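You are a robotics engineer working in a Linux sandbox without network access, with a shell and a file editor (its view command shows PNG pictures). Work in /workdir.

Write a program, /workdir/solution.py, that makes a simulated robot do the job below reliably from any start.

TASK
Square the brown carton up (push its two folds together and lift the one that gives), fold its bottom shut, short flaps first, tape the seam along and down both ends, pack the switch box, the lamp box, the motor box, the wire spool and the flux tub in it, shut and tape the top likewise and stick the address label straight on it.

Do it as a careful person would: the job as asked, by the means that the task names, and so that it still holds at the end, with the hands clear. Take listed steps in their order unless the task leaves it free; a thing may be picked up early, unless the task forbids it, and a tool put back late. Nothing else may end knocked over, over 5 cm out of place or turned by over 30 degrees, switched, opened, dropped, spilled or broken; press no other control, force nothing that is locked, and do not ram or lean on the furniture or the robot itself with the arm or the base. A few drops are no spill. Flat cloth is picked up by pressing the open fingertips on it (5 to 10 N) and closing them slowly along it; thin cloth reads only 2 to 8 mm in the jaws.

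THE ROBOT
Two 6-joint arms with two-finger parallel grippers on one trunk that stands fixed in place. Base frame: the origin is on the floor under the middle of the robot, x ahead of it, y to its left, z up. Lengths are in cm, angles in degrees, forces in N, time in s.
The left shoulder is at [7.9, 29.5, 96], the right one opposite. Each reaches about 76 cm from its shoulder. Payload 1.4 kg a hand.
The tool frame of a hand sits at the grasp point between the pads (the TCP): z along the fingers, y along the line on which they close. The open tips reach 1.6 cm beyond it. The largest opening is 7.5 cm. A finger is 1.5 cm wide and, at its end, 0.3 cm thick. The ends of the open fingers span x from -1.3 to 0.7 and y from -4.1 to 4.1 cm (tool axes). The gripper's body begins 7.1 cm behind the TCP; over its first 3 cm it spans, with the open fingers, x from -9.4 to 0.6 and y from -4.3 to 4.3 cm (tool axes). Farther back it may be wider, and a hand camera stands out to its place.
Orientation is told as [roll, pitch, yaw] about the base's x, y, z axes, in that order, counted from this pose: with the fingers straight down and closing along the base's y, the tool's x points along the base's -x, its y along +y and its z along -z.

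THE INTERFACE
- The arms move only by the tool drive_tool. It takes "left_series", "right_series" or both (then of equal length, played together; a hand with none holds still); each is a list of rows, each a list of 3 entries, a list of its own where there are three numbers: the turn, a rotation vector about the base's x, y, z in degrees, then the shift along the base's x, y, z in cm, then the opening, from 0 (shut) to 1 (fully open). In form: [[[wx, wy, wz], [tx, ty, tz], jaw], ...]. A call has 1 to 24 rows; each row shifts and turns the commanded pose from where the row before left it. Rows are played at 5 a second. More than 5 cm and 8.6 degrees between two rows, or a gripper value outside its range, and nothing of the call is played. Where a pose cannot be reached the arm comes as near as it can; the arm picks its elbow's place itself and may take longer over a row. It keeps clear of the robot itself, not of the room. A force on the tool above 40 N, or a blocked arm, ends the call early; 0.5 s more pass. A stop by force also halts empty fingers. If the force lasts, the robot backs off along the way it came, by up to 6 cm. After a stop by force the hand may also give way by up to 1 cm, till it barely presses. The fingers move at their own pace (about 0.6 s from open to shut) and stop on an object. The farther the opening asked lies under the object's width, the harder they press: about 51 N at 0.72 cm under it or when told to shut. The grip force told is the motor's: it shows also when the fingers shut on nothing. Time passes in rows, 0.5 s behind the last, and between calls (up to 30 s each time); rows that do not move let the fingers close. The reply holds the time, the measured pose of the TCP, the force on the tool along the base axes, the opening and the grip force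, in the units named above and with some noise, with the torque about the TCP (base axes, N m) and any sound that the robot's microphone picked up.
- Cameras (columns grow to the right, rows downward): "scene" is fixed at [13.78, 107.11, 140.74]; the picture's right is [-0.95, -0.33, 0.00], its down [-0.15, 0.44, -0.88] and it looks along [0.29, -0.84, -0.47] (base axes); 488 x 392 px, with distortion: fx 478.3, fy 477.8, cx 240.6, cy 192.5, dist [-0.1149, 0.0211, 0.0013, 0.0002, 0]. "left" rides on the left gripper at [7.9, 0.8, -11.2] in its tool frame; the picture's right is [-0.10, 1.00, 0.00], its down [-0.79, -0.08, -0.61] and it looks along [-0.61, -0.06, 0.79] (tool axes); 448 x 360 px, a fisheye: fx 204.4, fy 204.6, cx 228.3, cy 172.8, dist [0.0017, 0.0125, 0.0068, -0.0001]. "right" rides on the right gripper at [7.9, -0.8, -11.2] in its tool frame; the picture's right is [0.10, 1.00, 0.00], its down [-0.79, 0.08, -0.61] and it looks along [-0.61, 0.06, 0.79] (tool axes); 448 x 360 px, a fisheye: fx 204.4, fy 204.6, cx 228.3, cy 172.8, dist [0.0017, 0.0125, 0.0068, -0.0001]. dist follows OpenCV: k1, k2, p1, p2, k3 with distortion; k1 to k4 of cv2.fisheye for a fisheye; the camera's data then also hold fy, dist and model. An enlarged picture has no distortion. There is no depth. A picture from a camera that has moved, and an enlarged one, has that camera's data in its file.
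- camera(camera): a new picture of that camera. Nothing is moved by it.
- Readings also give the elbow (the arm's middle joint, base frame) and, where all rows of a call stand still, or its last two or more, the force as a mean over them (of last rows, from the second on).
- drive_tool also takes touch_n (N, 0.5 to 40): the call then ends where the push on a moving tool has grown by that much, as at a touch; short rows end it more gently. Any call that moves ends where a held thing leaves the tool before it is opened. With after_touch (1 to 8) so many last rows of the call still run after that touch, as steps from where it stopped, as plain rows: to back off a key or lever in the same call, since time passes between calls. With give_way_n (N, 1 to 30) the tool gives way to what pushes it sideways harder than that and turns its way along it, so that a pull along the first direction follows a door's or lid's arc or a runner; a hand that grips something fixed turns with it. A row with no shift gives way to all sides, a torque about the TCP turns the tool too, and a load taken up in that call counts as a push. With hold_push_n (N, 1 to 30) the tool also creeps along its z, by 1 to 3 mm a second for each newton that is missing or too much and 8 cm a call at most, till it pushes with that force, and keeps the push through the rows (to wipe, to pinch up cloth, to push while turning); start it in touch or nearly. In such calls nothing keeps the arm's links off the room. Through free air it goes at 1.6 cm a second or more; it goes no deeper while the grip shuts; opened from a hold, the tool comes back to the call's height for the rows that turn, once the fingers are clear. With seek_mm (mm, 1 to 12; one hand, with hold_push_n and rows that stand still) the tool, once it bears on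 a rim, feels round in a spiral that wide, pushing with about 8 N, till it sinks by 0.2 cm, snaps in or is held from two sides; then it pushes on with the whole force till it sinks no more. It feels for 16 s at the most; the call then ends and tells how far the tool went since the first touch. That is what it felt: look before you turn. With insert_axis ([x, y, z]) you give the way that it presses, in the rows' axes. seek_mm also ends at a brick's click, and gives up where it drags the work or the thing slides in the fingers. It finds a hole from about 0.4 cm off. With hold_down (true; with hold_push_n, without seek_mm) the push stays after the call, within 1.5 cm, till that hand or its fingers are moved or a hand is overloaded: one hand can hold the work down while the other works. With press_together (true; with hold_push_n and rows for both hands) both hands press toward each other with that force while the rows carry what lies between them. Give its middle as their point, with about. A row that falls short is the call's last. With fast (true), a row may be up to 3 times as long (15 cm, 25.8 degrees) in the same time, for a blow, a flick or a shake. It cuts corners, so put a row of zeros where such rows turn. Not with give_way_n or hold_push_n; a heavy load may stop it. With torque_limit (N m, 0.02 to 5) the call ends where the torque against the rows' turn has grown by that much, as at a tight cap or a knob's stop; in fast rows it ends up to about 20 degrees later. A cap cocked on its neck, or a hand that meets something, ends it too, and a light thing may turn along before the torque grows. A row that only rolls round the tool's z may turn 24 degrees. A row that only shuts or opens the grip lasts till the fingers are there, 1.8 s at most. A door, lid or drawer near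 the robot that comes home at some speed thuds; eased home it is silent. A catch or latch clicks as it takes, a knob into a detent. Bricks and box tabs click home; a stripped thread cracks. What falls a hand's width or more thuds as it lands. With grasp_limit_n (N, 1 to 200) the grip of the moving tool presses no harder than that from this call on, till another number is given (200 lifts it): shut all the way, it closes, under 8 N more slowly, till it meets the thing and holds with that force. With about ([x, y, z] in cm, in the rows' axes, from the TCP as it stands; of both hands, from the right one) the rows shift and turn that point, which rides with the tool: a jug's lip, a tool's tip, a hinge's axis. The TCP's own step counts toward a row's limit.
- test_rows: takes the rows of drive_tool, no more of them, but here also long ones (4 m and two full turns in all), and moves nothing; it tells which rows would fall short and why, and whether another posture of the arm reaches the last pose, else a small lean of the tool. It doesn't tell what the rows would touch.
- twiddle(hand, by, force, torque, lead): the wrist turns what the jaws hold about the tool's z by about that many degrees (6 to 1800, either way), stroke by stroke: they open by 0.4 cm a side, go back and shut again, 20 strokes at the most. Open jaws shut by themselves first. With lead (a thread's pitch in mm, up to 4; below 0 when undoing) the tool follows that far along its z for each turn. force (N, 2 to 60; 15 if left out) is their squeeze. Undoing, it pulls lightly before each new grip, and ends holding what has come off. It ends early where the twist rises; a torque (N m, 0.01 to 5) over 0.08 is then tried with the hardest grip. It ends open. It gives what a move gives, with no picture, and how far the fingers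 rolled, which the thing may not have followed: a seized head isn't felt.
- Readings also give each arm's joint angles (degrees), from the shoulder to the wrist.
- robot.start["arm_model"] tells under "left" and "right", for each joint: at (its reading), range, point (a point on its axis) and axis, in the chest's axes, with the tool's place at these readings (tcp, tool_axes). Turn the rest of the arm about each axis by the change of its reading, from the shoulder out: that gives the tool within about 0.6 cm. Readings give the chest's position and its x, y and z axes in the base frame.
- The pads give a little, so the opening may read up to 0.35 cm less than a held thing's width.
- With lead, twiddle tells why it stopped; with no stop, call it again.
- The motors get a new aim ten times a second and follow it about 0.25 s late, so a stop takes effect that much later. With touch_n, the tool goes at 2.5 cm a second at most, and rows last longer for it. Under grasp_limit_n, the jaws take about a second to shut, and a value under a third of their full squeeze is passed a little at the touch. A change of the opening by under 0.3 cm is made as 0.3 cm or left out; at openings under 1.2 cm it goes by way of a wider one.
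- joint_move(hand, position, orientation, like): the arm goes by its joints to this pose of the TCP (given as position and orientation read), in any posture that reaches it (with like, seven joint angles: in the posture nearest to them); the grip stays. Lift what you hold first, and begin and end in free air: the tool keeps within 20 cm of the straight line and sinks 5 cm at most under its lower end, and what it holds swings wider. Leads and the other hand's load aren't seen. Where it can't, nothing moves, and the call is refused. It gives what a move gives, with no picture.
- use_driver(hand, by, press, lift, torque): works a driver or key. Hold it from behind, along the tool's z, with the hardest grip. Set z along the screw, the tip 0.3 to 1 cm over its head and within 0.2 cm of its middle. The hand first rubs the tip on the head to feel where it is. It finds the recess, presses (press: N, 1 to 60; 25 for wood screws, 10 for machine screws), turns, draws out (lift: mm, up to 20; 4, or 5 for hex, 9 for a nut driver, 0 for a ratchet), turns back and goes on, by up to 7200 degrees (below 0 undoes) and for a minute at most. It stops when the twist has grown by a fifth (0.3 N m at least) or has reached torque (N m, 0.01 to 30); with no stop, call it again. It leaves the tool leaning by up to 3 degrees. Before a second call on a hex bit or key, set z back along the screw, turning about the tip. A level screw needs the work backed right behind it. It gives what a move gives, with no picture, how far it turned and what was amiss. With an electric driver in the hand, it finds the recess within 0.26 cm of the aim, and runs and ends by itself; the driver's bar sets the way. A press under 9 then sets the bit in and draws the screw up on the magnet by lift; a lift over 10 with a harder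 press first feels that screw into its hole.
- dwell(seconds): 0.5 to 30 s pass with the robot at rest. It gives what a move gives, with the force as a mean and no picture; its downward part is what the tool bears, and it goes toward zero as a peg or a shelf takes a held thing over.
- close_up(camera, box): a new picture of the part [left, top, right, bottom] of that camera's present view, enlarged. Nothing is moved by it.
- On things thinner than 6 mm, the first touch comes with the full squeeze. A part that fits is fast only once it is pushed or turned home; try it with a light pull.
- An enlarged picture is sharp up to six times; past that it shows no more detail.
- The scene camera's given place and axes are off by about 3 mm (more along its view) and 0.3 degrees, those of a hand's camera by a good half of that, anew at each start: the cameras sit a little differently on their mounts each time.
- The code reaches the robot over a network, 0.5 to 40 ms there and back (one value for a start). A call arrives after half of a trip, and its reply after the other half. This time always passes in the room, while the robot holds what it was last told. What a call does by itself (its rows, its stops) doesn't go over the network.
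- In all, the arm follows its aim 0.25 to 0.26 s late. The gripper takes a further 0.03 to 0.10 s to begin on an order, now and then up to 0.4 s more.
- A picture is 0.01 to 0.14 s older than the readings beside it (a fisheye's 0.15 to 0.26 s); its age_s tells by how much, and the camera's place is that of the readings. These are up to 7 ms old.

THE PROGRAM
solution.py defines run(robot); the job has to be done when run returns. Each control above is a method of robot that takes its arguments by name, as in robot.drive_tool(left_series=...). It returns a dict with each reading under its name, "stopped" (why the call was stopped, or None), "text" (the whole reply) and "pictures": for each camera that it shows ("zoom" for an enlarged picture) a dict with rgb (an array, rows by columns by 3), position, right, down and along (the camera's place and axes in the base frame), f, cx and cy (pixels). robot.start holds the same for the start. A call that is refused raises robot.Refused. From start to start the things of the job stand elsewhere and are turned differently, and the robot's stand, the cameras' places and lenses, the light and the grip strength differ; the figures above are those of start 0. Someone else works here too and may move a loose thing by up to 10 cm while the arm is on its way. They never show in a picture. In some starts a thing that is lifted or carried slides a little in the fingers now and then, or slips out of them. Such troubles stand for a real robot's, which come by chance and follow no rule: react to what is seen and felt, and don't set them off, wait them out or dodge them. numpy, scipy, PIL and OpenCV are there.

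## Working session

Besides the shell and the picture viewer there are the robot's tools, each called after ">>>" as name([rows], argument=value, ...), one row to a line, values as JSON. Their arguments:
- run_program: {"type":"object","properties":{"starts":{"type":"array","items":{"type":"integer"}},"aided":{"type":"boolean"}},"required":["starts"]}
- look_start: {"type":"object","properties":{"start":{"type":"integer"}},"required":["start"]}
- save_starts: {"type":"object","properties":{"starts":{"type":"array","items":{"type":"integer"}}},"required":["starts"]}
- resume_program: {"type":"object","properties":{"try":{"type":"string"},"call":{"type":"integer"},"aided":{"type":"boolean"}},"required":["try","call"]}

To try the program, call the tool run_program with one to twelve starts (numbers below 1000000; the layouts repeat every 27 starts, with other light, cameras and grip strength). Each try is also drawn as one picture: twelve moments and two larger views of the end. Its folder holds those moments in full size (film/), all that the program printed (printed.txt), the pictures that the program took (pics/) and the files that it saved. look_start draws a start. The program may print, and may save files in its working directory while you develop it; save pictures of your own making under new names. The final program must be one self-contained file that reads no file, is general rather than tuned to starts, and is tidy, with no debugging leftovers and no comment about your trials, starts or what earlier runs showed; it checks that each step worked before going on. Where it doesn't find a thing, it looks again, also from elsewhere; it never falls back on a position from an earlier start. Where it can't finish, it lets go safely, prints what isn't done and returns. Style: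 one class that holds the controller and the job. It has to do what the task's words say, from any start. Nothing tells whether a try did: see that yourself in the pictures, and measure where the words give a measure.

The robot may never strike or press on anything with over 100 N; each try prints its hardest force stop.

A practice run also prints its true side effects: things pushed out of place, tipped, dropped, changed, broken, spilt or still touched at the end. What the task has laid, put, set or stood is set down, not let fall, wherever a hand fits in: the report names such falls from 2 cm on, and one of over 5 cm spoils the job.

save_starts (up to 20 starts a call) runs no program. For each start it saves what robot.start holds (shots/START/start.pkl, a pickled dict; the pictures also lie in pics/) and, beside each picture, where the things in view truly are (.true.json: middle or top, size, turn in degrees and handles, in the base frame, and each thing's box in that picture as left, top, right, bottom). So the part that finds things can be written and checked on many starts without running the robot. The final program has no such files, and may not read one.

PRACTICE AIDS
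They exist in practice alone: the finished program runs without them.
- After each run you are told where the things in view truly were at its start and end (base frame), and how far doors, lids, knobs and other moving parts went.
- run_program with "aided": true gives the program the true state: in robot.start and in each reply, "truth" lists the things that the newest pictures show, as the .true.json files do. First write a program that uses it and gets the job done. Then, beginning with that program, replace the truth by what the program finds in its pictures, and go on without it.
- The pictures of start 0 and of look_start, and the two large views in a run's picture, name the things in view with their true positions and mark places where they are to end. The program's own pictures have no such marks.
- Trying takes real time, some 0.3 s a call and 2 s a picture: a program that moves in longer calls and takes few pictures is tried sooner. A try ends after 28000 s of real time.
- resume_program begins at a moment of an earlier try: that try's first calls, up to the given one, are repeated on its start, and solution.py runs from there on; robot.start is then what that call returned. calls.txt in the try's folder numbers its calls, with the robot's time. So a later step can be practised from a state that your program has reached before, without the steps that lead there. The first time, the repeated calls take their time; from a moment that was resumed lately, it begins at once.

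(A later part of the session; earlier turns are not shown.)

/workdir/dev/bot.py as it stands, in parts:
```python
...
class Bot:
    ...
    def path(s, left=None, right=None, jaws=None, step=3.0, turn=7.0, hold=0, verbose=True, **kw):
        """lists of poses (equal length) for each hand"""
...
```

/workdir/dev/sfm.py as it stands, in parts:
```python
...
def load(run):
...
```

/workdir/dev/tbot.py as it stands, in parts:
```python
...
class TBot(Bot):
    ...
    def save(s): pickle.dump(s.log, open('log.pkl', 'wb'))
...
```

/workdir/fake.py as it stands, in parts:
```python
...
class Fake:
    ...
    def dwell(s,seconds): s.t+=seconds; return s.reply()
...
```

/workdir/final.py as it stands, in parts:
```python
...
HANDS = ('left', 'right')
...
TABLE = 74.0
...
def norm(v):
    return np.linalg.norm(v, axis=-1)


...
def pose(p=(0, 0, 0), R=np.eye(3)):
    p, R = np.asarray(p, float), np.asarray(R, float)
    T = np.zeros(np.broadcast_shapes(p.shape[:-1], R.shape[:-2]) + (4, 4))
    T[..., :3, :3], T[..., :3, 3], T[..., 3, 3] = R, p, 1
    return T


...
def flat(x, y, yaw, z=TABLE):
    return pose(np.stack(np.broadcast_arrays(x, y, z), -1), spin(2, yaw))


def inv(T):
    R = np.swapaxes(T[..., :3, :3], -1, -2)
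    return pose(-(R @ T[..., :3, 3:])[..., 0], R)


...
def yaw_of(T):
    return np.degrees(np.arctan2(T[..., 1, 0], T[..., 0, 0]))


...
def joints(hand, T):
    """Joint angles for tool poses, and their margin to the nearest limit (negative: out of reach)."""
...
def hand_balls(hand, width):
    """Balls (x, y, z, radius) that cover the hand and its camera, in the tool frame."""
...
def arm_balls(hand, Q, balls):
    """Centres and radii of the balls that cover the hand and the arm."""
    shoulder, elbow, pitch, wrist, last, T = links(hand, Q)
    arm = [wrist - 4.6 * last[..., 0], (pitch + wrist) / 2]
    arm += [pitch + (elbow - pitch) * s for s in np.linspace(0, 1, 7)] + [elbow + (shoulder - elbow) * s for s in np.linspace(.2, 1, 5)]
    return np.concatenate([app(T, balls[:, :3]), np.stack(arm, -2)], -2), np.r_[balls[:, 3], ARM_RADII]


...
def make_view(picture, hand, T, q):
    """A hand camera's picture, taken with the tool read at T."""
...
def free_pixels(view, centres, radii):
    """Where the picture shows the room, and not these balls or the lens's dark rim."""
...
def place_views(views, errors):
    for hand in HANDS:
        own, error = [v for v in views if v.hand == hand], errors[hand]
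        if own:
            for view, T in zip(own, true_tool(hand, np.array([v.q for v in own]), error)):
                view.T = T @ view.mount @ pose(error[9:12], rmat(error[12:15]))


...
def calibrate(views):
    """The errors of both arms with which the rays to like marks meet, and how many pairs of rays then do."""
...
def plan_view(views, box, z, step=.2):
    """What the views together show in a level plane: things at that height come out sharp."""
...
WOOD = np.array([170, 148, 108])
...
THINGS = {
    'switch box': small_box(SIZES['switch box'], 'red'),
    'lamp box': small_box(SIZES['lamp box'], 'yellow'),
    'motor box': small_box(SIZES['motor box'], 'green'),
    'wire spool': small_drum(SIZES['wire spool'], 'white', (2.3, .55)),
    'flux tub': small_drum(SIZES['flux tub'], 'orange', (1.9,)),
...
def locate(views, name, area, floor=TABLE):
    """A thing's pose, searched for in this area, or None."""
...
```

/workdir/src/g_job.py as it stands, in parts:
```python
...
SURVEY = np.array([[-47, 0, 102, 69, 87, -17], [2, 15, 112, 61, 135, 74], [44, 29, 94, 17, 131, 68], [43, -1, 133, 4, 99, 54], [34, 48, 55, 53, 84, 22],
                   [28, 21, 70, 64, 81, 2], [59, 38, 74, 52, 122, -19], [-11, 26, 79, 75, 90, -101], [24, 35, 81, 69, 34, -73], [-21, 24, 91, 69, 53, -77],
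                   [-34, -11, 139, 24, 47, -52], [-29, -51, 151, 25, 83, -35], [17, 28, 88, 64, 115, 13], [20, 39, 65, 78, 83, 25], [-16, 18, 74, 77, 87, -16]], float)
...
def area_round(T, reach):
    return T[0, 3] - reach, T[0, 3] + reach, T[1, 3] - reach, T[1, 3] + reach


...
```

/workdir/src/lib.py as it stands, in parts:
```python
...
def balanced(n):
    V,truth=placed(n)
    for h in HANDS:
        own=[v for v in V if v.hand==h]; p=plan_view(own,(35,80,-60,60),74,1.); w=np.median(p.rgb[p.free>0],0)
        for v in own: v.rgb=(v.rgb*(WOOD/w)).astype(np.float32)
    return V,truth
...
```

```bash
cd /workdir && awk '$2>820 && $2<1030' runs/125_start16479/calls.txt | awk '{printf "%s:%s:%s ", $1,$2,substr($4,1,3)} END{print ""}'; ls runs/125_start16479/pics | grep png | tr '\n' ' ' | cut -c1-200; echo; ls runs/125_start16479/pics | grep -c png; sed -n 1640,1669p solution.py; sed -n 1734,1745p solution.py; grep -n "def still_there" -A22 solution.py;  grep -n "def find" -A32 solution.py
```

```text
417:820.5:dri 418:820.5:cam 419:822.2:dri 420:822.2:cam 421:824.2:dri 422:824.2:cam 423:825.9:dri 424:825.9:cam 425:832.0:dri 426:834.0:dri 427:834.0:cam 428:836.3:dri 429:836.3:cam 430:837.8:dwe 431:838.5:joi 432:839.8:dri 433:841.1:dri 434:842.2:dwe 435:842.9:joi 436:844.4:dri 437:845.7:dri 438:850.1:dri 439:851.3:dri 440:854.9:dri 441:854.9:cam 442:859.8:dri 443:859.9:cam 444:872.6:dri 445:876.6:dri 446:876.7:cam 447:882.9:dri 448:886.6:dri 449:886.6:cam 450:888.4:dri 451:889.1:dri 452:891.5:dri 453:893.0:dri 454:898.0:dri 455:900.7:dri 456:901.8:dri 457:903.3:dri 458:906.1:dri 459:906.1:cam 460:907.7:dri 461:911.7:dri 462:911.7:cam 463:917.5:dri 464:917.5:cam 465:919.2:dri 466:919.9:dri 467:922.5:dri 468:924.0:dri 469:928.8:dri 470:931.3:dri 471:932.4:dri 472:933.9:dri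 473:936.5:dri 474:936.5:cam 475:937.9:dri 476:942.4:dri 477:942.4:cam 478:948.2:dri 479:948.2:cam 480:949.9:dri 481:950.6:dri 482:953.3:dri 483:954.9:dri 484:960.2:dri 485:963.3:dri 486:964.4:dri 487:965.9:dri 488:969.1:dri 489:969.1:cam 490:972.9:dri 491:974.5:dri 492:975.2:dri 493:978.6:dri 494:979.7:dri 495:980.5:dri 496:981.2:dri 497:982.7:dri 498:984.1:dri 499:985.2:dri 500:986.6:dri 501:987.9:dri 502:989.2:dri 503:990.6:dri 504:991.9:dri 505:993.1:dri 506:994.2:dri 507:995.6:dri 508:997.4:dri 509:999.1:dri 510:1000.7:dri 511:1001.8:dri 512:1004.8:dri 513:1006.5:dri 514:1007.9:dri 515:1009.0:dri 516:1010.1:dri 517:1012.5:dri 518:1014.6:dri 519:1015.6:dri 520:1018.4:dri 521:1018.4:cam 522:1021.0:dri 523:1021.0:cam 524:1028.3:dri 
000_left.png 000_right.png 000_scene.png 005_left.png 008_left.png 010_left.png 012_left.png 015_left.png 017_left.png 020_left.png 022_left.png 025_left.png 027_left.png 029_left.png 032_left.png 034

149
        for angle in range(60, 91, 6):
            back = np.interp(angle, [54, 84, 90], [4.5, 2, -1.5])
            p = app(tilted(angle), OPEN_DEPTH * Z) + back * stances['left'][:, 2] - Z * (.8 + .25 * back)
            way.append(tip_pose(np.maximum(p, [-99, -99, TABLE + 1.6]), stances['left']))
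        self.drive({'left': way}, .6)
        self.nudge('left', 2 * G[:3, 1] + 7 * Z)
        self.box = carton(*app(G, [0, -3.2, 0])[:2], before.numbers[2] + 2.5, -before.numbers[3], depth=SHUT_DEPTH, lying=True)
        self.measure_carton(doubt=2.5, before=before)

    # ------------------------------------------------------------ packing

    def inside(self):
        """The carton's walls and flaps as thick blocks that leave only its inside free."""
        return [box for wall, flap, half in zip(*hinges(self.box), HALF_WALL)
                for box in placed_blocks(wall, [block(-30, 30, -.18, 20, -20, 0)]) + placed_blocks(flap, [block(.5 - half, half - .5, -.18, 10, 0, FLAP)])]

    def plan_pick(self, name):
        """The tool's pose on a thing, the hand's pitch and the width between the fingers."""
        (length, breadth, height), T = SIZES[name], self.places[name]
        yaws = np.arange(-120, 121, 10) if length == breadth else yaw_of(T) + np.arange(0, 360, 90 if length < 6.3 else 180)
        angles, axes = orientations(yaws, np.arange(-10, 46, 5), np.arange(-20, 21, 5))
        widths = np.where(np.abs(wrap(angles[:, 0] - yaw_of(T), 180)) < 45, breadth, length)
        poses = tip_pose(app(T, Z * (height - PINCH_DEPTH)), axes)
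        Q, margin = self.reach('left', np.array([poses, shifted(poses, 5 * Z)]))
        score = np.minimum(margin.min(0), 20) / 15 - 9 * (margin.min(0) < 3) - np.abs(angles[:, 1] - SLOTS[name][2]) / 15 - np.abs(angles[:, 2]) / 8 - (widths > breadth)
        for width in set(widths):
            score[widths == width] += 4 * np.minimum(clearance('left', Q[0, widths == width], hand_balls('left', min(width + 2.2, 7.5)), self.room(name, 'tray')), .6)
        best = score.argmax()
        return poses[best], angles[best, 1], widths[best]

    def pack(self, name):
        self.set_carton_right()
        self.retire('right')
        if name not in self.places:
            if self.in_carton(name):
                return
            self.places[name] = self.lost_at
        self.find(name, 'left')
        self.put_in(name, *self.pick(name))
        if not self.in_carton(name):
            print('The %s was set down in the carton, but is hidden there.' % name)

1169:    def still_there(self, name, hand):
1170-        """Checks a thing's place from where the hand hovers; if it is gone, finds it anew."""
1171-        last = self.places[name]
1172-        T = locate([self.see(hand)], name, area_round(last, norm(THINGS[name].lines[:, :2]).max() + 3), last[2, 3])
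1173-        if T is not None and norm((T - last)[:2, 3]) < .8 and abs(wrap(yaw_of(T) - yaw_of(last), 180)) < 6 + 90 * (len(THINGS[name].yaws) == 1):
1174-            return True
1175-        self.find(name, hand)
1176-        return False
1177-
1178-    def measure_carton(self, worked=(), doubt=1.2, before=None):
1179-        """Fits the carton to a picture from each hand and returns these; it may also have moved far, or have stayed as it was before."""
1180-        for elevation in (50, 65, 40, 55):
1181-            middle = app(rim(self.box), -Z * (2 if self.box.lying else 4 if self.box.numbers[4:].min() > 80 else 1))
1182-            views = [self.look(hand, middle, 37, azimuth, elevation, 15) for hand, azimuth in zip(HANDS, (120, -80))]
1183-            box, score = fit_carton(views, self.box, doubt, worked)
1184-            rival = max((fitted for guess in (self.box, before) if guess for fitted in search_carton(views, guess, worked)), key=lambda b: evidence(views, b))
1185-            if evidence(views, rival) > 1.25 * evidence(views, box) + 10:
1186-                self.box, doubt = rival, 1.2
1187-            elif score > .3:
1188-                self.box = box
1189-                return views
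1190-        raise RuntimeError('the carton is not to be seen')
1191-
1157:    def find(self, name, hand):
1158-        """Looks for a thing round its last place, from several sides if need be."""
1159-        last, views = self.places[name], []
1160-        size = norm(THINGS[name].lines[:, :2]).max()
1161-        for far, azimuth, elevation in ((22, 0, 90), (26, 120, 60), (30, -120, 60)):
1162-            views.append(self.look(hand, app(last, Z * THINGS[name].level), far + .6 * size, azimuth, elevation))
1163-            T = locate(views, name, area_round(last, size + 14), last[2, 3])
1164-            if T is not None:
1165-                self.places[name] = T
1166-                return T
1167-        raise RuntimeError('the %s is not to be seen' % name)
1168-
1169-    def still_there(self, name, hand):
1170-        """Checks a thing's place from where the hand hovers; if it is gone, finds it anew."""
1171-        last = self.places[name]
1172-        T = locate([self.see(hand)], name, area_round(last, norm(THINGS[name].lines[:, :2]).max() + 3), last[2, 3])
1173-        if T is not None and norm((T - last)[:2, 3]) < .8 and abs(wrap(yaw_of(T) - yaw_of(last), 180)) < 6 + 90 * (len(THINGS[name].yaws) == 1):
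1174-            return True
1175-        self.find(name, hand)
1176-        return False
1177-
1178-    def measure_carton(self, worked=(), doubt=1.2, before=None):
1179-        """Fits the carton to a picture from each hand and returns these; it may also have moved far, or have stayed as it was before."""
1180-        for elevation in (50, 65, 40, 55):
1181-            middle = app(rim(self.box), -Z * (2 if self.box.lying else 4 if self.box.numbers[4:].min() > 80 else 1))
1182-            views = [self.look(hand, middle, 37, azimuth, elevation, 15) for hand, azimuth in zip(HANDS, (120, -80))]
1183-            box, score = fit_carton(views, self.box, doubt, worked)
1184-            rival = max((fitted for guess in (self.box, before) if guess for fitted in search_carton(views, guess, worked)), key=lambda b: evidence(views, b))
1185-            if evidence(views, rival) > 1.25 * evidence(views, box) + 10:
1186-                self.box, doubt = rival, 1.2
1187-            elif score > .3:
1188-                self.box = box
1189-                return views
```

```bash
cd /workdir && awk '$2>700 && $2<880' runs/125_start16479/calls.txt | awk '{printf "%s:%s:%s ", $1,$2,substr($4,1,3)} END{print ""}'; ls runs/125_start16479/pics | grep png | awk -F_ '$1+0>385 && $1+0<480' | tr '\n' ' '
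```

```text
358:701.5:dri 359:701.5:cam 360:710.9:dri 361:715.2:dri 362:720.7:dri 363:723.6:dri 364:724.6:dri 365:726.1:dri 366:727.2:dri 367:728.4:dri 368:729.8:dri 369:731.2:dri 370:732.4:dri 371:733.5:dri 372:736.1:dri 373:737.0:dri 374:742.5:dri 375:744.0:dri 376:744.0:cam 377:747.5:dri 378:747.5:cam 379:755.6:dri 380:758.4:dri 381:758.4:cam 382:760.6:dri 383:760.6:cam 384:762.2:dri 385:762.9:dri 386:765.5:dri 387:767.0:dri 388:771.5:dri 389:774.2:dri 390:775.3:dri 391:776.8:dri 392:779.6:dri 393:779.6:cam 394:780.8:dri 395:784.0:dri 396:784.0:cam 397:786.2:dri 398:786.2:cam 399:787.8:dri 400:788.6:dri 401:791.3:dri 402:792.9:dri 403:798.4:dri 404:801.2:dri 405:802.3:dri 406:803.8:dri 407:806.6:dri 408:806.6:cam 409:807.8:dri 410:813.4:dri 411:814.7:dri 412:814.8:cam 413:816.8:dri 414:816.9:cam 415:818.5:dri 416:818.5:cam 417:820.5:dri 418:820.5:cam 419:822.2:dri 420:822.2:cam 421:824.2:dri 422:824.2:cam 423:825.9:dri 424:825.9:cam 425:832.0:dri 426:834.0:dri 427:834.0:cam 428:836.3:dri 429:836.3:cam 430:837.8:dwe 431:838.5:joi 432:839.8:dri 433:841.1:dri 434:842.2:dwe 435:842.9:joi 436:844.4:dri 437:845.7:dri 438:850.1:dri 439:851.3:dri 440:854.9:dri 441:854.9:cam 442:859.8:dri 443:859.9:cam 444:872.6:dri 445:876.6:dri 446:876.7:cam 
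388_right.png 400_left.png 403_right.png 421_left.png 423_right.png 426_left.png 428_left.png 438_left.png 442_left.png 444_left.png 454_left.png 458_left.png 460_left.png 462_left.png 464_left.png 466_left.png 468_left.png 471_left.png 474_left.png 476_left.png 
```

```bash
cd /workdir && python - <<'E'
from PIL import Image,ImageDraw
import json
d='runs/125_start16479/pics/'
N=[442,444,454,458,460,462,464,466,468,471,474,476]
import glob
F=[d+'%d_left.png'%n for n in N]+sorted(glob.glob(d+'4[7-9]?_left.png'))[3:7]
M=Image.new('RGB',(336*4,270*4))
for i,f in enumerate(F):
    im=Image.open(f).convert('RGB').resize((336,270),Image.LANCZOS); ImageDraw.Draw(im).text((3,3),f.split('/')[-1]+str([round(v,1) for v in json.load(open(f[:-4]+'.json'))['position']]),fill='yellow'); M.paste(im,(336*(i%4),270*(i//4)))
M.save('m3.png')
E
```

```text
(no output)
```

View /workdir/m3.png

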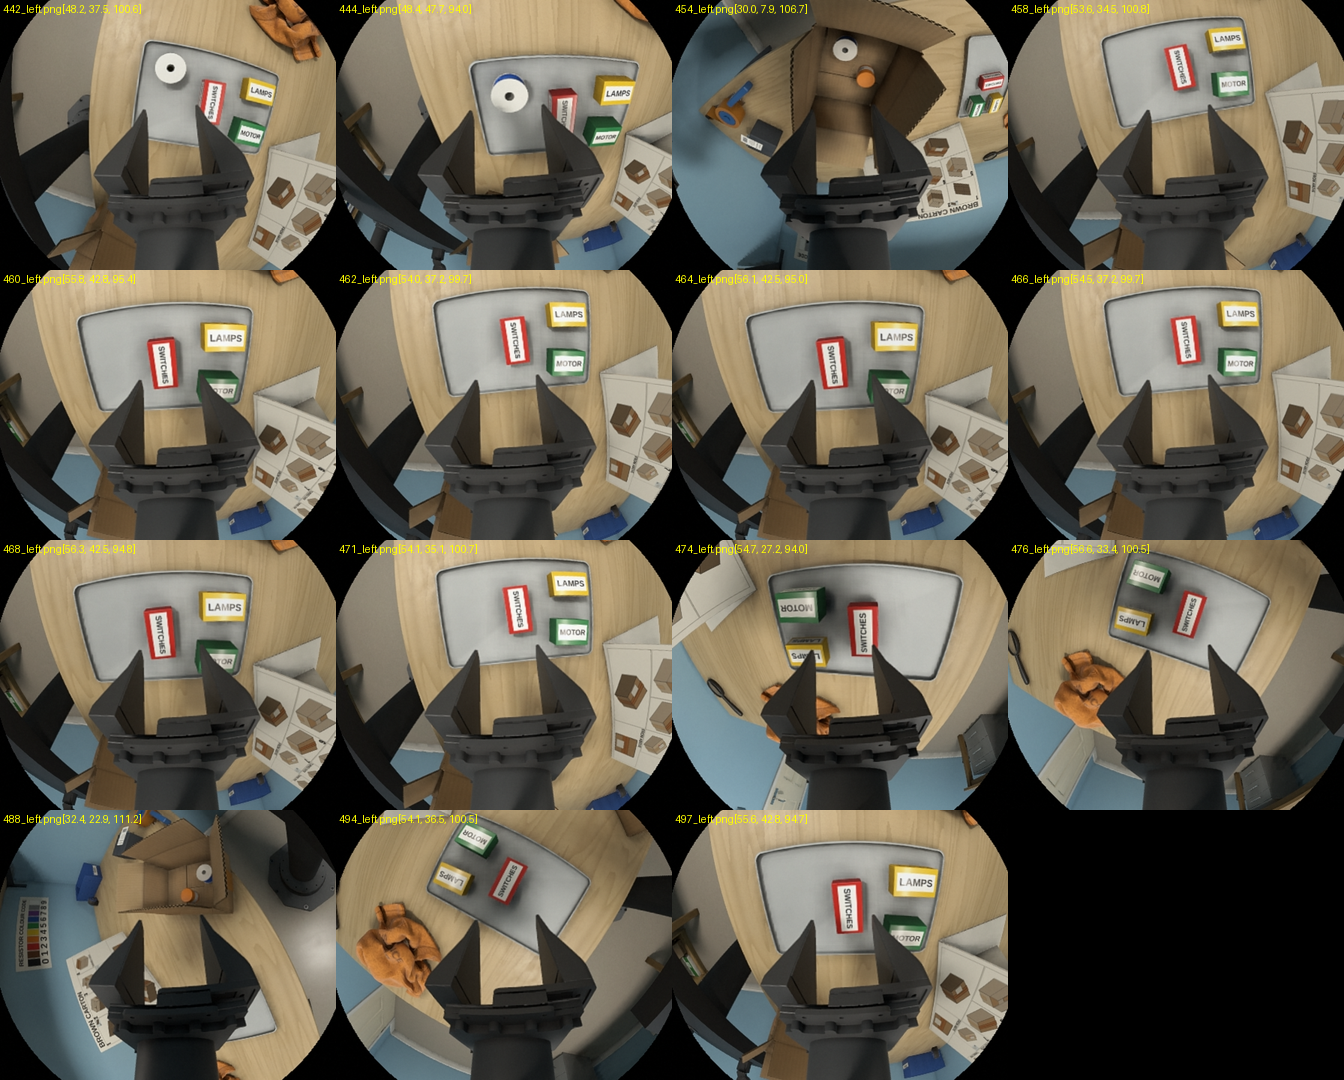

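```bash
cd /workdir && export OMP_NUM_THREADS=1 OPENBLAS_NUM_THREADS=1 && grep -n "def see" -A22 solution.py; grep -n "^def locate" -A42 solution.py; grep -n "^View\|^def view_of\|^def make_view" -A8 solution.py | head -40; cat runs/125_start16479/pics/460_left.json
```

```text
1134:    def see(self, hand):
1135-        picture = self.call('camera', camera=hand)['pictures'][hand]
1136-        view = make_view(picture, hand, self.read(hand), joints(hand, self.read(hand))[0])
1137-        place_views([view], self.error)
1138-        (own, radii), (other, others) = (arm_balls(h, self.posture(h), hand_balls(h, self.width(h))) for h in (hand, OTHER[hand]))
1139-        view.free = free_pixels(view, np.vstack([own, other]), np.r_[radii, others + .7])
1140-        view.rgb = (view.rgb * self.gain[hand]).astype(np.float32)
1141-        self.mount[hand] = view.mount
1142-        return view
1143-
1144-    def look(self, hand, target, far, azimuth=0, elevation=90, leeway=25):
1145-        """A picture of the target from about this direction and distance, as far as the arm gets there with ease."""
1146-        G = grid(np.arange(-180, 180, 15), np.arange(35, 86, 10), np.arange(-180, 180, 20), [.85, 1, 1.15])
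1147-        back = spin(2, G[:, 0]) @ spin(1, -G[:, 1])
1148-        T = pose(target + far * G[:, 3:] * back[..., 0], back @ spin(1, -90) @ spin(2, G[:, 2]) @ spin(0, -22)) @ inv(self.mount[hand])
1149-        Q, margin = self.reach(hand, T)
1150-        aside = np.degrees(norm(back[..., 0] - spin(2, azimuth) @ spin(1, -elevation) @ X))
1151-        ease = np.minimum(margin, 15) / 4 - 9 * (margin < 3) - norm((Q - self.posture(hand)) * JOINT_LEVERS) / 25 - (aside / leeway) ** 2 - 6 * np.abs(G[:, 3] - 1)
1152-        best = np.argsort(-ease)[:250]
1153-        gap = clearance(hand, Q[best], self.balls(hand), self.room(), self.arm(OTHER[hand]))
1154-        self.travel(hand, T[best[np.argmax(ease[best] + 3 * np.minimum(gap, 3.5))]])
1155-        return self.see(hand)
1156-
611:def locate(views, name, area, floor=TABLE):
612-    """A thing's pose, searched for in this area, or None."""
613-    kind = THINGS[name]
614-    guess = search(plan_view(views, area, floor + kind.level, kind.step), kind)
615-    near = sorted(views, key=lambda v: norm(v.T[:3, 3] - [*guess[:2], floor]))
616-    near = [v for v in near if in_sight(v, app(flat(*guess, floor), kind.lines[:, :3]), []).mean() > .5][:8]
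617-    if not near:
618-        return None
619-    best, score = fit(near, lambda g: carried(flat(*g.T), kind.lines), [*guess, floor], [.4, .4, 2.5, .15], blurs=(.3, .15, 0, 0))
620-    T, shown = flat(*best), []
621-    for view in near:
622-        view.fields = {}
623-    for colour, P in kind.patches:
624-        P = app(T, P)
625-        shown.append(np.concatenate([likeness(sample(v.rgb, project(v, P)), colour)[in_sight(v, P, [])] for v in near] + [[0]]).mean())
626-    return T if score > kind.least and min(shown) > .15 else None
627-
628-
629-def bench_edges(views):
630-    """The x of the bench's front edge and the y of its right end."""
631-    plan = plan_view(views, (10, 60, -100, 50), TABLE, .4)
632-    wood = (likeness(plan.rgb, 'wood') + likeness(plan.rgb, 'card') > .1) * plan.free
633-    front = np.argmax(np.cumsum(.35 - wood.sum(1) / (plan.free.sum(1) + 1)))
634-    end = np.argmax(np.cumsum(.35 - wood[front:].sum(0) / (plan.free[front:].sum(0) + 1)))
635-    return plan.corner[:2] + plan.step * np.array([front, end])
636-
637-
638-# ---------------------------------------------------------------- the opened carton
639-
640-# Its walls and flaps: the short ones at the left and right end of the seam, the near and the far long one.
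641-L, R, N, F = range(4)
642-HALF_WALL = np.array([7.85, 7.85, 10.85, 10.85])
643-FLAP, OPEN_DEPTH, SHUT_DEPTH = 7.5, 18.7, 11.55
644-
645-
646-def carton(x, y, yaw, skew=0, flaps=(0, 0, 0, 0), depth=OPEN_DEPTH, lying=False):
647-    """A carton with the middle of its upper (if lying: nearer) rim over x, y; a flap's angle is 0 when straight, 90 when shut."""
648-    return SimpleNamespace(numbers=np.array([x, y, yaw, skew, *flaps], float), depth=depth, lying=lying)
649-
650-
651-def rim(box, numbers=None):
652-    """The frame in the middle of the rim: x along the seam, y to the far wall, z out of the carton."""
653-    x, y, yaw = (box.numbers if numbers is None else numbers).T[:3]
244:def make_view(picture, hand, T, q):
245-    """A hand camera's picture, taken with the tool read at T."""
246-    u, _, v = np.linalg.svd(np.column_stack([picture['right'], picture['down'], picture['along']]))
247-    return SimpleNamespace(
248-        hand=hand, q=q, rgb=np.asarray(picture['rgb']), mount=inv(T) @ pose(picture['position'], u @ v), T=pose(picture['position'], u @ v),
249-        f=np.array([picture['f'], picture.get('fy', picture['f'])]), centre=np.array([picture['cx'], picture['cy']]),
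250-        dist=picture['dist'] if picture.get('model') == 'fisheye' else None, free=None)
251-
252-
{"position": [55.83, 42.79, 95.4], "right": [0.9958, -0.0384, -0.0834], "down": [0.0125, -0.8434, 0.5371], "along": [-0.0909, -0.5358, -0.8394], "f": 204.4, "cx": 228.3, "cy": 172.8, "fy": 204.6, "dist": [0.0017, 0.0125, 0.0068, -0.0001], "model": "fisheye", "age_s": 0.2}
```

```bash
cd /workdir && grep -n "^def place_views" -A18 solution.py; grep -n "def survey" -A42 solution.py; grep -n "still_there" solution.py; sed -n 1,60p fake.py
```

```text
318:def place_views(views, errors):
319-    for hand in HANDS:
320-        own, error = [v for v in views if v.hand == hand], errors[hand]
321-        if own:
322-            for view, T in zip(own, true_tool(hand, np.array([v.q for v in own]), error)):
323-                view.T = T @ view.mount @ pose(error[9:12], rmat(error[12:15]))
324-
325-
326-def grain(view, P, blur):
327-    """The picture's fine pattern on these places, and where it is seen from near enough."""
328-    uv = project(view, P)
329-    grey = sample(np.log(cv2.cvtColor(view.rgb, cv2.COLOR_RGB2GRAY).astype(np.float32) + 8), uv, cv2.INTER_CUBIC)
330-    return grey - cv2.GaussianBlur(grey, (0, 0), blur), sample(view.free, uv, cv2.INTER_NEAREST) * (norm(P - view.T[:3, 3]) < 60)
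331-
332-
333-def landmarks(view):
334-    """Bearings, rough places and descriptions of the marks that a picture shows on the bench."""
335-    P = plan_points(18, 95, -70, 70, TABLE + 1, .16)
336-    pattern, seen = grain(view, P, 10)
1192:    def survey(self):
1193-        """Looks the bench over with both hands, learns the arms' errors from the pictures and finds the things."""
1194-        views = []
1195-        for hand in HANDS:
1196-            self.swing(hand, [self.posture(hand), SURVEY[0]])
1197-        for hand in HANDS:
1198-            for a, b in zip(SURVEY, SURVEY[1:]):
1199-                self.swing(hand, [a, b])
1200-                views.append(self.see(hand))
1201-            self.swing(hand, [SURVEY[-1], SURVEY[0] if hand == 'left' else REST])
1202-        self.error, matched = calibrate(views)
1203-        if matched < 300:
1204-            raise RuntimeError('the pictures of the bench do not agree')
1205-        for hand in HANDS:
1206-            own = [view for view in views if view.hand == hand]
1207-            plan = plan_view(own, (35, 80, -60, 60), TABLE, 1)
1208-            self.gain[hand] = WOOD / np.median(plan.rgb[plan.free > 0], 0)
1209-            for view in own:
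1210-                view.rgb = (view.rgb * self.gain[hand]).astype(np.float32)
1211-        self.edge, end = bench_edges(views)
1212-        self.fixed = [block(-50, 150, end - 20, end, 0, 200)]
1213-        areas = {'board': (50, 95, -45, 55), 'tray': (18, 80, 5, 70), 'flat carton': (15, 80, -35, 50), 'tape gun': (18, 78, -55, 10), 'label': (25, 80, -70, -10)}
1214-        for name in [*areas, *SLOTS]:
1215-            area, floor = (areas[name], TABLE) if name in areas else (area_round(self.places['tray'], 24), TABLE + .4)
1216-            T = locate(views, name, area, floor)
1217-            self.places[name] = flat(np.mean(area[:2]), np.mean(area[2:]), 0, floor) if T is None else T
1218-            if T is None:
1219-                self.find(name, 'left' if self.places[name][1, 3] > 0 else 'right')
1220-        beyond_tray = self.places['tray'][1, 3] + 19
1221-        self.fixed.append(block(self.edge, 120, beyond_tray, 120, TABLE, TABLE + 9))
1222-        self.gun_home = self.places['tape gun']
1223-        self.share_out_bench()
1224-
1225-    def share_out_bench(self):
1226-        """Chooses where the carton is squared, where it then stands and where the gun lies in between."""
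1227-        boxes = self.fixed + self.things('flat carton', 'tape gun')
1228-        flat_room, standing_room = [block(-18, 18, -13.1, 13.1, 0, 1), block(-28, 27, -3, 9.5, 0, 1)], [block(-11.5, 11.5, -10, 13, 0, 1), block(0, 20, -3, 3, 0, 1)]
1229-        spots = []
1230-        for blocks, best, yaw in ((flat_room, (45.5, 0), -90), (standing_room, (max(43, self.edge + 11.5), 0), WORK_YAW)):
1231-            G = grid(span(best[0], 2, 1), span(best[1], 16, 1), [yaw])
1232-            spots.append(G[np.argmin(cramping(flat(*G.T), blocks, boxes, 3) + np.abs(G[:, :2] - best) @ [.6, .3])])
1233-        self.flat_spot, self.spot = spots
1234-        way = slide_way(place_of(self.places['flat carton']), self.flat_spot, flat_room[:1], boxes)
1169:    def still_there(self, name, hand):
1256:            if not self.still_there('tape gun', 'right'):
1698:            if not self.still_there(name, 'left'):
"""kinematic stand-in for the robot, to catch slips of the pen"""
import sys; sys.path.insert(0,'/workdir/src')
from devrun import *
import lib
n=int(sys.argv[1]); os.makedirs('/tmp/fake_start%d'%n,exist_ok=True); os.chdir('/tmp/fake_start%d'%n)
V,truth=balanced(n); found={**pickle.load(open('/workdir/found0.pkl','rb')),**pickle.load(open('/workdir/found1.pkl','rb'))}[n]
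lib.loaded=lambda h,T,*l: T
lib.swung_grasp=lambda *a:None
lib.fit_carton=lambda v,b,*a:(b,.8); lib.search_carton=lambda v,b,w:[b]; lib.evidence=lambda v,b:50; lib.tape_shown=lambda v,b:np.ones(3); lib.fit_label=lambda *a:(np.zeros(6),1)
class Fake:
    def __init__(s): s.T={h:tool_at(h,REST) for h in HANDS}; s.w={h:0 for h in HANDS}; s.t=0; s.start=s.reply()
    def reply(s):
        r=dict(time_s=s.t,stopped=None,text='heard: rip, snap')
        for h in HANDS: r[h+'_position']=s.T[h][:3,3]; r[h+'_orientation']=Rotation.from_matrix(s.T[h][:3,:3]@DOWN).as_euler('xyz',degrees=True); r[h+'_width']=s.w[h]
        return r
    Refused=KeyError
    def dwell(s,seconds): s.t+=seconds; return s.reply()
    def drive_tool(s,**k):
        for h in HANDS:
            for w,t,j in k.get(h+'_series',[]):
                assert norm(w)<8.6 and norm(t)<5 and 0<=j<=1
                s.T[h]=pose(s.T[h][:3,3]+t,rmat(w)@s.T[h][:3,:3]); s.w[h]=max(j*7.5,getattr(s,'obj',{}).get(h,0))
        s.t+=.5+.2*max(len(k.get(h+'_series',[])) for h in HANDS); return s.reply()
class FDev(Dev):
    def flush(s): pass
    def see(s,h): s.pics=getattr(s,'pics',0)+1
    def look(s,h,t,far,az=0,el=90,lee=25):
        Dev.look(s,h,t,far,az,el,lee); d=(s.tool(h)@s.mount[h])[:3,3]-t; s.log('  looked',h,s.where()[8:],'%.0f %.0f %.0f want'%(norm(d),np.degrees(np.arctan2(d[1],d[0])),np.degrees(np.arcsin(unit(d)[2]))),round(far),round(az),el)
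    def check_gun(s): pass
    def in_carton(s,name):
        S=rim(s.box)
        if name=='lamp box':
            for el in (90,105): s.look('left', app(S, -9 * Z), 32, yaw_of(S), el, 8)
        return True
    def measure_carton(s,*a,**k): return Packer.measure_carton(s,*a,**k)
    def find(s,name,hand): s.look(hand,app(s.places[name],Z*THINGS[name].level),22+.6*norm(THINGS[name].lines[:,:2]).max()); return s.places[name]
    def still_there(s,name,hand): s.robot.obj={hand:2.6 if name=='tape gun' else s.plan_pick(name)[2]}; return True
    def grip(s,h,j,**k):
        Dev.grip(s,h,j,**k); 
        if j>0: s.robot.obj={}
    def survey(s):
        s.error=pickle.load(open('/workdir/runs/076_start%d/err.pkl'%n,'rb')); s.mount={v.hand:v.mount for v in V}; s.edge,end=bench_edges(V); s.fixed=[block(-50,150,end-20,end,0,200)]
        s.places={k:found[k] if k=='board' else true_pose(truth,k) for k in THINGS}; s.fixed.append(block(s.edge,120,s.places['tray'][1,3]+19,120,74,83)); s.gun_home=s.places['tape gun']; s.share_out_bench()
    def push_folds(s):
        tip=s.tip; s.tip=lambda h,t=TIP: tip(h,t)+[0,SIDE[h]*.9,0]; r=Dev.push_folds(s); del s.tip; return r
    def drive(s,ways,*a,**k):
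        Dev.drive(s,ways,*a,**k)
        for h in ways:
            B=s.balls(h); B=B[(B[:,2]<-1)|(np.arange(len(B))>=len(B)-len(s.load[h]))]; Q=joints(h,np.reshape(ways[h],(-1,4,4)))[0]
            g=clearance(h,Q,B,BODY+s.fixed+s.things('flat carton','tape gun','label',*(SLOTS if 'pack' in s.where() else []),'tray'),None).min(); o=ball_gap(*s.arm(h),*s.arm(OTHER[h]))
            if g<.8 or o<1: s.log('  close',h,s.where(),'%.1f other %.1f'%(g,o))
d=FDev(Fake()); d.go(); print('pics',d.pics); print(open('log.txt').read() if len(sys.argv)>2 else '')
```

```bash
cd /workdir && export OMP_NUM_THREADS=1 OPENBLAS_NUM_THREADS=1 && nproc && cat > hov.py <<'E'
import sys; sys.path.insert(0,'/workdir/src')
from devrun import *
import glob,json
from PIL import Image
V0,_=balanced(0); MOUNT={v.hand:v.mount for v in V0}
def load(f):
    j=json.load(open(f)); h=f.split('_')[-1][:-5]; j['rgb']=np.array(Image.open(f[:-5]+'.png').convert('RGB'))
    u,_,v=np.linalg.svd(np.column_stack([j['right'],j['down'],j['along']])); T=pose(j['position'],u@v)@inv(MOUNT[h])
    w=make_view(j,h,T,joints(h,T)[0]); return w,T
def prep(f,err=None,gain=None,width=7.5):
    v,T=load(f)
    if err: place_views([v],err)
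    own,r=arm_balls(v.hand,v.q,hand_balls(v.hand,width)); v.free=free_pixels(v,own,r)
    if gain: v.rgb=(v.rgb*gain[v.hand]).astype(np.float32)
    return v
def calib(d):
    F=[f for f in sorted(glob.glob(d+'/pics/*.json')) if not f.split('/')[-1].startswith('000')]
    n=len(SURVEY)-1; views=[prep(f) for f in F[:2*n]]
    err,m=calibrate(views); gain={}
    for h in HANDS:
        plan=plan_view([v for v in views if v.hand==h],(35,80,-60,60),TABLE,1); gain[h]=WOOD/np.median(plan.rgb[plan.free>0],0)
    return err,gain,F
if __name__=='__main__':
    d='runs/125_start16479'; err,gain,F=calib(d); last=flat(54.5,35.5,-87,TABLE+.4)
    for n in [458,460,462,464,466,468,471,474,476,494,497]:
        v=prep(d+'/pics/%d_left.json'%n,err,gain,5.4)
        for r in (norm(THINGS['switch box'].lines[:,:2]).max()+3,):
            T=locate([v],'switch box',area_round(last,r),TABLE+.4); print(n,None if T is None else np.round([*T[:3,3],yaw_of(T)],2))
E
python hov.py
```

```text
1
458 [ 54.55  35.77  74.29 -86.46]
460 [ 53.7   36.15  74.23 -87.12]
462 [ 54.99  35.68  74.44 -86.86]
464 [ 53.59  36.11  74.07 -86.66]
466 [ 55.29  35.61  74.52 -86.7 ]
468 [ 53.67  36.14  74.03 -86.71]
471 [ 56.49  35.65  74.56 -86.54]
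474 [ 54.66  35.74  74.19 -86.56]
476 [ 54.78  35.71  74.33 -86.51]
494 [ 54.59  35.73  74.32 -86.31]
497 [ 54.9   35.66  74.29 -87.4 ]
```

```bash
cd /workdir && grep -n "def call" solution.py && sed -n '/    def call/,/    def see/p' solution.py
```

```text
966:    def call(self, control, **arguments):
    def call(self, control, **arguments):
        reply = getattr(self.robot, control)(**arguments)
        self.now.update(reply)
        return reply

    def read(self, hand):
        return pose(self.now[hand + '_position'], rpy(*self.now[hand + '_orientation']))

    def tool(self, hand):
        return true_tool(hand, joints(hand, self.read(hand))[0], self.error[hand])

    def tip(self, hand, tip=TIP):
        return app(self.tool(hand), tip)

    def width(self, hand):
        return self.now[hand + '_width']

    def sounds(self):
        return ' '.join(re.findall(r'heard: (.*)', self.now['text']))

    def posture(self, hand):
        return joints(hand, self.tool(hand))[0]

    def reach(self, hand, T):
        """Joint angles for true poses, and how far the motors then are from their limits."""
        Q, margin = joints(hand, T)
        motors = Q - joint_error(hand, Q, self.error[hand])
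        return Q, np.minimum(margin + 2, np.minimum(motors - LIMITS[:, 0], LIMITS[:, 1] - motors).min(-1))

    def balls(self, hand, width=None):
        return np.vstack([hand_balls(hand, self.width(hand) if width is None else width), self.load[hand]])

    def arm(self, hand):
        return arm_balls(hand, self.posture(hand), self.balls(hand))

    def things(self, *but):
        return [box for name, T in self.places.items() if name not in but for box in placed_blocks(T, THINGS[name].blocks)]

    def room(self, *but):
        return BODY + [BENCH] + self.fixed + self.things(*but) + (plates(self.box) if self.box and 'carton' not in but else [])

    # ------------------------------------------------------------ moving

    def play(self, goals, step, rest=0, shortfalls=4, **options):
        """Moves the hands in step through these poses, given as the arms read them."""
        track, owner = {hand: [self.aim[hand]] for hand in goals}, []
        for k in range(max(map(len, goals.values()))):
            legs = {hand: (track[hand][-1], way[min(k, len(way) - 1)]) for hand, way in goals.items()}
            size = max(max(norm(B[:3, 3] - A[:3, 3]) / step, norm(rvec(B @ inv(A))) / min(8, 3 + 1.5 * step)) for A, B in legs.values())
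            n = int(size) + 1
            owner += [k] * n
            for hand, (A, B) in legs.items():
                track[hand] += [blend(A, B, (i + 1) / n) for i in range(n)]
        owner += owner[-1:] * rest
        for first in range(0, len(owner), self.rows):
            part = {hand: (way + way[-1:] * rest)[first:first + self.rows + 1] for hand, way in track.items()}
            rows = {hand + '_series': [[rvec(B @ inv(A)).tolist(), (B - A)[:3, 3].tolist(), float(self.jaw[hand])] for A, B in zip(way, way[1:])]
                    for hand, way in part.items()}
            reply = self.call('drive_tool', **rows, **options)
            short = {hand: int(row) for hand, row in re.findall(r'(left|right) hand out of reach.*?row (\d+)', reply['text'])}
            if self.grasp is not None:
                # Under the gun's weight, the stretched arm may trail so far that it counts as blocked.
                short.update(('right', int(row)) for row in re.findall(r'row (\d+) \(right hand\): the arm was blocked', reply['stopped'] or ''))
            row = min(short.values(), default=self.rows)
            self.aim.update({hand: way[min(row, len(way) - 1)] for hand, way in part.items()})
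            near = all(norm((self.read(hand) - self.aim[hand])[:3, 3]) < 4 + 9 * (hand == 'right' and self.grasp is not None) for hand in short)
            for hand in set(short) | set(goals if reply['stopped'] else ()):
                self.settle(hand, self.bearing(hand, self.read(hand)))
            if short and shortfalls and near:
                done = owner[first + row - 1] + 1
                if done <= owner[-1]:
                    self.play({hand: way[min(done, len(way) - 1):] for hand, way in goals.items()}, step, rest, shortfalls - 1, **options)
                return
            if short or reply['stopped']:
                raise RuntimeError('an arm was stopped: %s' % (reply['stopped'] or 'out of reach'))

    def settle(self, hand, A):
        """Commands A outright, since a stop leaves the commanded pose unknown."""
        self.aim[hand] = A
        self.adrift.add(hand)
        angles = Rotation.from_matrix(A[:3, :3] @ DOWN).as_euler('xyz', degrees=True)
        with suppress(self.robot.Refused):
            if not self.call('joint_move', hand=hand, position=A[:3, 3].tolist(), orientation=angles.tolist(), like=self.now[hand + '_joint angles'])['stopped']:
                self.adrift.remove(hand)

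    def drive(self, ways, step=3.0, rest=0):
        """Moves the hands in step through these true poses."""
        self.play({hand: [reading_for(hand, T, self.error[hand]) for T in np.reshape(way, (-1, 4, 4))] for hand, way in ways.items()}, step, rest)

    def nudge(self, hand, shift, step=2.0):
        self.drive({hand: shifted(self.tool(hand), shift)}, step)

    def grip(self, hand, jaw, **options):
        self.jaw[hand] = jaw
        self.play({hand: [self.aim[hand]]}, 1, 3, **options)

    def arrive(self, hand, T, step=1.5):
        """Moves straight to T and takes up what the soft joints lack."""
        self.drive({hand: T}, step)
        for _ in range(2):
            off, twist = (T - self.tool(hand))[:3, 3], rvec(T @ inv(self.tool(hand)))
            if norm(off) < .2 and norm(twist) < 1:
                break
            A = self.aim[hand]
            self.play({hand: [pose(A[:3, 3] + np.clip(off, -1, 1), rmat(np.clip(twist, -4, 4)) @ A[:3, :3])]}, step)

    def swing(self, hand, way, aim=lambda T: T, step=4.5):
        """Moves through these joint angles, with an eye on a carried gun."""
        poses = [tool_at(hand, q) for a, b in zip(way, way[1:]) for q in between(a, b, 1)]
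        kept = poses[:1]
        for T, after in zip(poses[1:], poses[2:]):
            if norm((after - kept[-1])[:3, 3]) > .95 * step or norm(rvec(after @ inv(kept[-1]))) > 7.5:
                kept.append(T)
        kept = [aim(T) for T in kept + poses[-1:]]
        while hand == 'right' and self.grasp is not None and len(kept) > 6:
            self.play({hand: kept[:5]}, step)
            kept = kept[5:]
            if swung_grasp(self.see(hand), self.tool(hand), self.grasp) is not None:
                raise RuntimeError('the tape gun has turned in the fingers')
        self.play({hand: kept}, step, 1)

    def travel(self, hand, T, jaw=None):
        """Moves to T round whatever is in the way."""
        if jaw is not None:
            self.jaw[hand] = jaw
        balls, boxes, other = self.balls(hand, max(self.width(hand), 7.5 * self.jaw[hand])), self.room(), self.arm(OTHER[hand])
        goal, margin = self.reach(hand, T)
        for room in (2.5, 1.2):
            way = margin > -3 and route(self.posture(hand), goal, lambda Q: clearance(hand, Q, balls, boxes, other), room)
            if way:
                self.swing(hand, way, lambda T: reading_for(hand, self.bearing(hand, T), self.error[hand]), 3 if len(self.load[hand]) else 4.5)
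                if hand in self.adrift:
                    self.settle(hand, self.aim[hand])
                return
        raise RuntimeError('no way is free for the %s hand' % hand)

    def retire(self, *hands):
        for hand in hands or HANDS:
            self.travel(hand, tool_at(hand, REST))

    def bearing(self, hand, T, push=0 * Z):
        """The aim for T that makes up for the weight of a held gun and for its roller's push."""
        if hand == 'left' or self.grasp is None:
            return T
        G = T @ inv(self.grasp)
        return loaded(hand, T, (Z * GUN_WEIGHT, G[:3, 3]), (push, app(G, ROLLER)))

    def lead(self, contact, stages, push, low, high):
        """Leads both fingertips through contact(hand, stage), a tool pose and axes; where one trails, its push grows within bounds."""
        push, stages = dict.fromkeys(HANDS, np.array(push, float)), [np.broadcast_to(s, 2) for s in stages]
        for start, end in zip(stages, stages[1:]):
            ways = {hand: [contact(hand, s) for s in np.linspace(a, b, 4)[1:]] for hand, a, b in zip(HANDS, start, end)}
            self.drive({hand: [loaded(hand, T, (axes @ push[hand], app(T, TIP))) for T, axes in way] for hand, way in ways.items()}, 1)
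            for hand, way in ways.items():
                T, axes = way[-1]
                push[hand] = np.clip(push[hand] + 1.6 * (app(T, TIP) - self.tip(hand)) @ axes, low, high)

    def upright_fingers(self, hand, points, other=None):
        """The steepest orientation in which the fingertips get to all these points with ease."""
        angles, axes = orientations(np.arange(-90, 91, 15), np.arange(-10, 46, 5), [-10, 0, 10])
        Q, margin = self.reach(hand, tip_pose(np.asarray(points)[:, None], axes))
        ease = np.minimum(margin.min(0), 14) / 3 - np.abs(angles) @ [.005, .05, .08]
        best = np.argsort(-ease)[:60]
        gap = clearance(hand, Q[:, best], self.balls(hand, 0), BODY + self.fixed + self.things('flat carton'), other).min(0)
        return axes[best[np.argmax(ease[best] + 2 * np.minimum(gap, 2))]]

    # ------------------------------------------------------------ seeing

    def see(self, hand):
```

```bash
cd /workdir && cat > solution.py <<'E'
def run(robot):
    for i in range(4):
        r = robot.camera(camera='left')
        print(r['time_s'], r['left_position'], r['left_orientation'], r['pictures']['left'].get('age_s'))
        robot.dwell(seconds=.5)
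E
```

```text
(no output)
```

>>> resume_program(try="runs/125_start16479", call=423)

```text
start 16479: the program crashed; ended at 826 s after 1 calls; force stops 0; side effects: none; picture: runs/126_start16479/film.png
truly, at the start (base frame, cm): brown carton middle [52.2, 11.1, 74.2], turned -93.0 degrees; switch box middle [54.5, 35.5, 75.6], turned -87.0 degrees; brown carton inside top [47.2, 11.3, 81.8], turned -93.0 degrees; lamp box middle [63.0, 39.3, 75.7], turned 2.0 degrees; motor box middle [62.5, 31.7, 76.1], turned -3.0 degrees; wire spool middle [47.0, 39.5, 75.8], turned 90.0 degrees; flux tub middle [47.2, 31.5, 76.3], turned -90.0 degrees; address label middle [54.4, -43.1, 81.5], turned -57.0 degrees; brown carton back bottom flap middle [42.1, -3.4, 75.1], turned to 0.0 degrees (shut 90.0, open 0.0); brown carton right bottom flap middle [42.3, -6.5, 74.4], turned to -0.0 degrees (shut 90.0, open 0.0); brown carton front bottom flap middle [42.8, 11.5, 74.2], turned to 0.0 degrees (shut 90.0, open 0.0); brown carton left bottom flap middle [43.4, 14.5, 74.8], turned to 0.0 degrees (shut 90.0, open 0.0); brown carton back wall middle [51.4, -3.9, 75.1], turned to 178.0 degrees (shut 90.0, open 0.0); brown carton left wall middle [52.3, 14.1, 74.8], turned to 2.0 degrees (shut 90.0, open 0.0); brown carton back top flap middle [60.8, -4.4, 75.1], turned to 0.0 degrees (shut 90.0, open 0.0); blue tape gun middle [54.9, -21.8, 76.9], turned -3.0 degrees
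truly, at the end (base frame, cm): brown carton middle [48.0, 6.9, 79.7], turned -35.0 degrees; switch box middle [54.5, 35.5, 75.6], turned -87.0 degrees; lamp box middle [63.0, 39.3, 75.7], turned 2.0 degrees; motor box middle [62.5, 31.7, 76.1], turned -3.0 degrees; address label middle [54.4, -43.1, 81.5], turned -57.0 degrees; order tray middle [55.0, 35.5, 74.6], turned -90.0 degrees; brown carton front top flap middle [48.1, 7.1, 89.1], turned to -3.4 degrees (shut 90.0, open 0.0); blue tape gun middle [40.3, -41.8, 76.9], turned -83.0 degrees; brown carton left top flap middle [33.0, 7.9, 87.9], turned to -39.6 degrees (shut 90.0, open 0.0); brown carton left wall middle [35.1, 6.5, 79.7], turned to 87.4 degrees (shut 90.0, open 0.0); orange t-shirt middle [68.9, 59.7, 77.1], its own corners (two of the hem, then the upper outer ends) [[72.1, 60.8, 74.9], [69.5, 61.5, 74.1], [63.1, 68.3, 74.1], [71.6, 49.7, 74.2]], the middle of its top edge [64.5, 58.0, 74.2], 21% lying open; label feeder middle [57.6, -41.0, 77.7], turned -57.0 degrees; brown carton right wall middle [52.6, -5.7, 79.7], turned to 87.4 degrees (shut 90.0, open 0.0); brown carton right top flap middle [54.7, -7.0, 87.8], turned to -40.6 degrees (shut 90.0, open 0.0); brown carton back top flap middle [39.8, -6.0, 89.1], turned to 0.9 degrees (shut 90.0, open 0.0); carton leaflet middle [86.9, 12.2, 87.3], turned -71.0 degrees
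truly, parts that move: brown carton back bottom flap turns from 90 (shut) to 0 (open) degrees: 0 at the start, -14.8 to 90.3 on the way, 90 at the end; brown carton right bottom flap turns from 90 (shut) to 0 (open) degrees: -0 at the start, -0 to 154.8 on the way, 89.9 at the end; brown carton front bottom flap turns from 90 (shut) to 0 (open) degrees: 0 at the start, -4.1 to 90.3 on the way, 90.2 at the end; brown carton left bottom flap turns from 90 (shut) to 0 (open) degrees: 0 at the start, 0 to 157.7 on the way, 89.9 at the end; brown carton back wall turns from 90 (shut) to 0 (open) degrees: 178 at the start, 45 to 178 on the way, 92.6 at the end; brown carton left wall turns from 90 (shut) to 0 (open) degrees: 2 at the start, 2 to 135 on the way, 87.4 at the end; brown carton back top flap turns from 90 (shut) to 0 (open) degrees: 0 at the start, -1.8 to 13.6 on the way, 0.9 at the end; brown carton left top flap turns from 90 (shut) to 0 (open) degrees: 0 at the start, -81.3 to 0.2 on the way, -39.6 at the end
Traceback (most recent call last):
  File "solution.py", line 4, in run
    print(r['time_s'], r['left_position'], r['left_orientation'], r['pictures']['left'].get('age_s'))
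          ~^^^^^^^^^^
KeyError: 'time_s'
```

```bash
cd /workdir && cp final.py solution.py; ls runs | tail -2; ls runs/126*/pics | tail -20
```

```text
125_start17560
126_start16479
472_left.json
472_left.png
```

```bash
cd /workdir && cat > solution.py <<'E'
def run(robot):
    for i in range(4):
        p = robot.camera(camera='left')['pictures']['left']
        print(p['position'], p['along'], p.get('age_s'))
        r = robot.dwell(seconds=.5)
        print(r['left_position'], r['left_orientation'])
E
```

```text
(no output)
```

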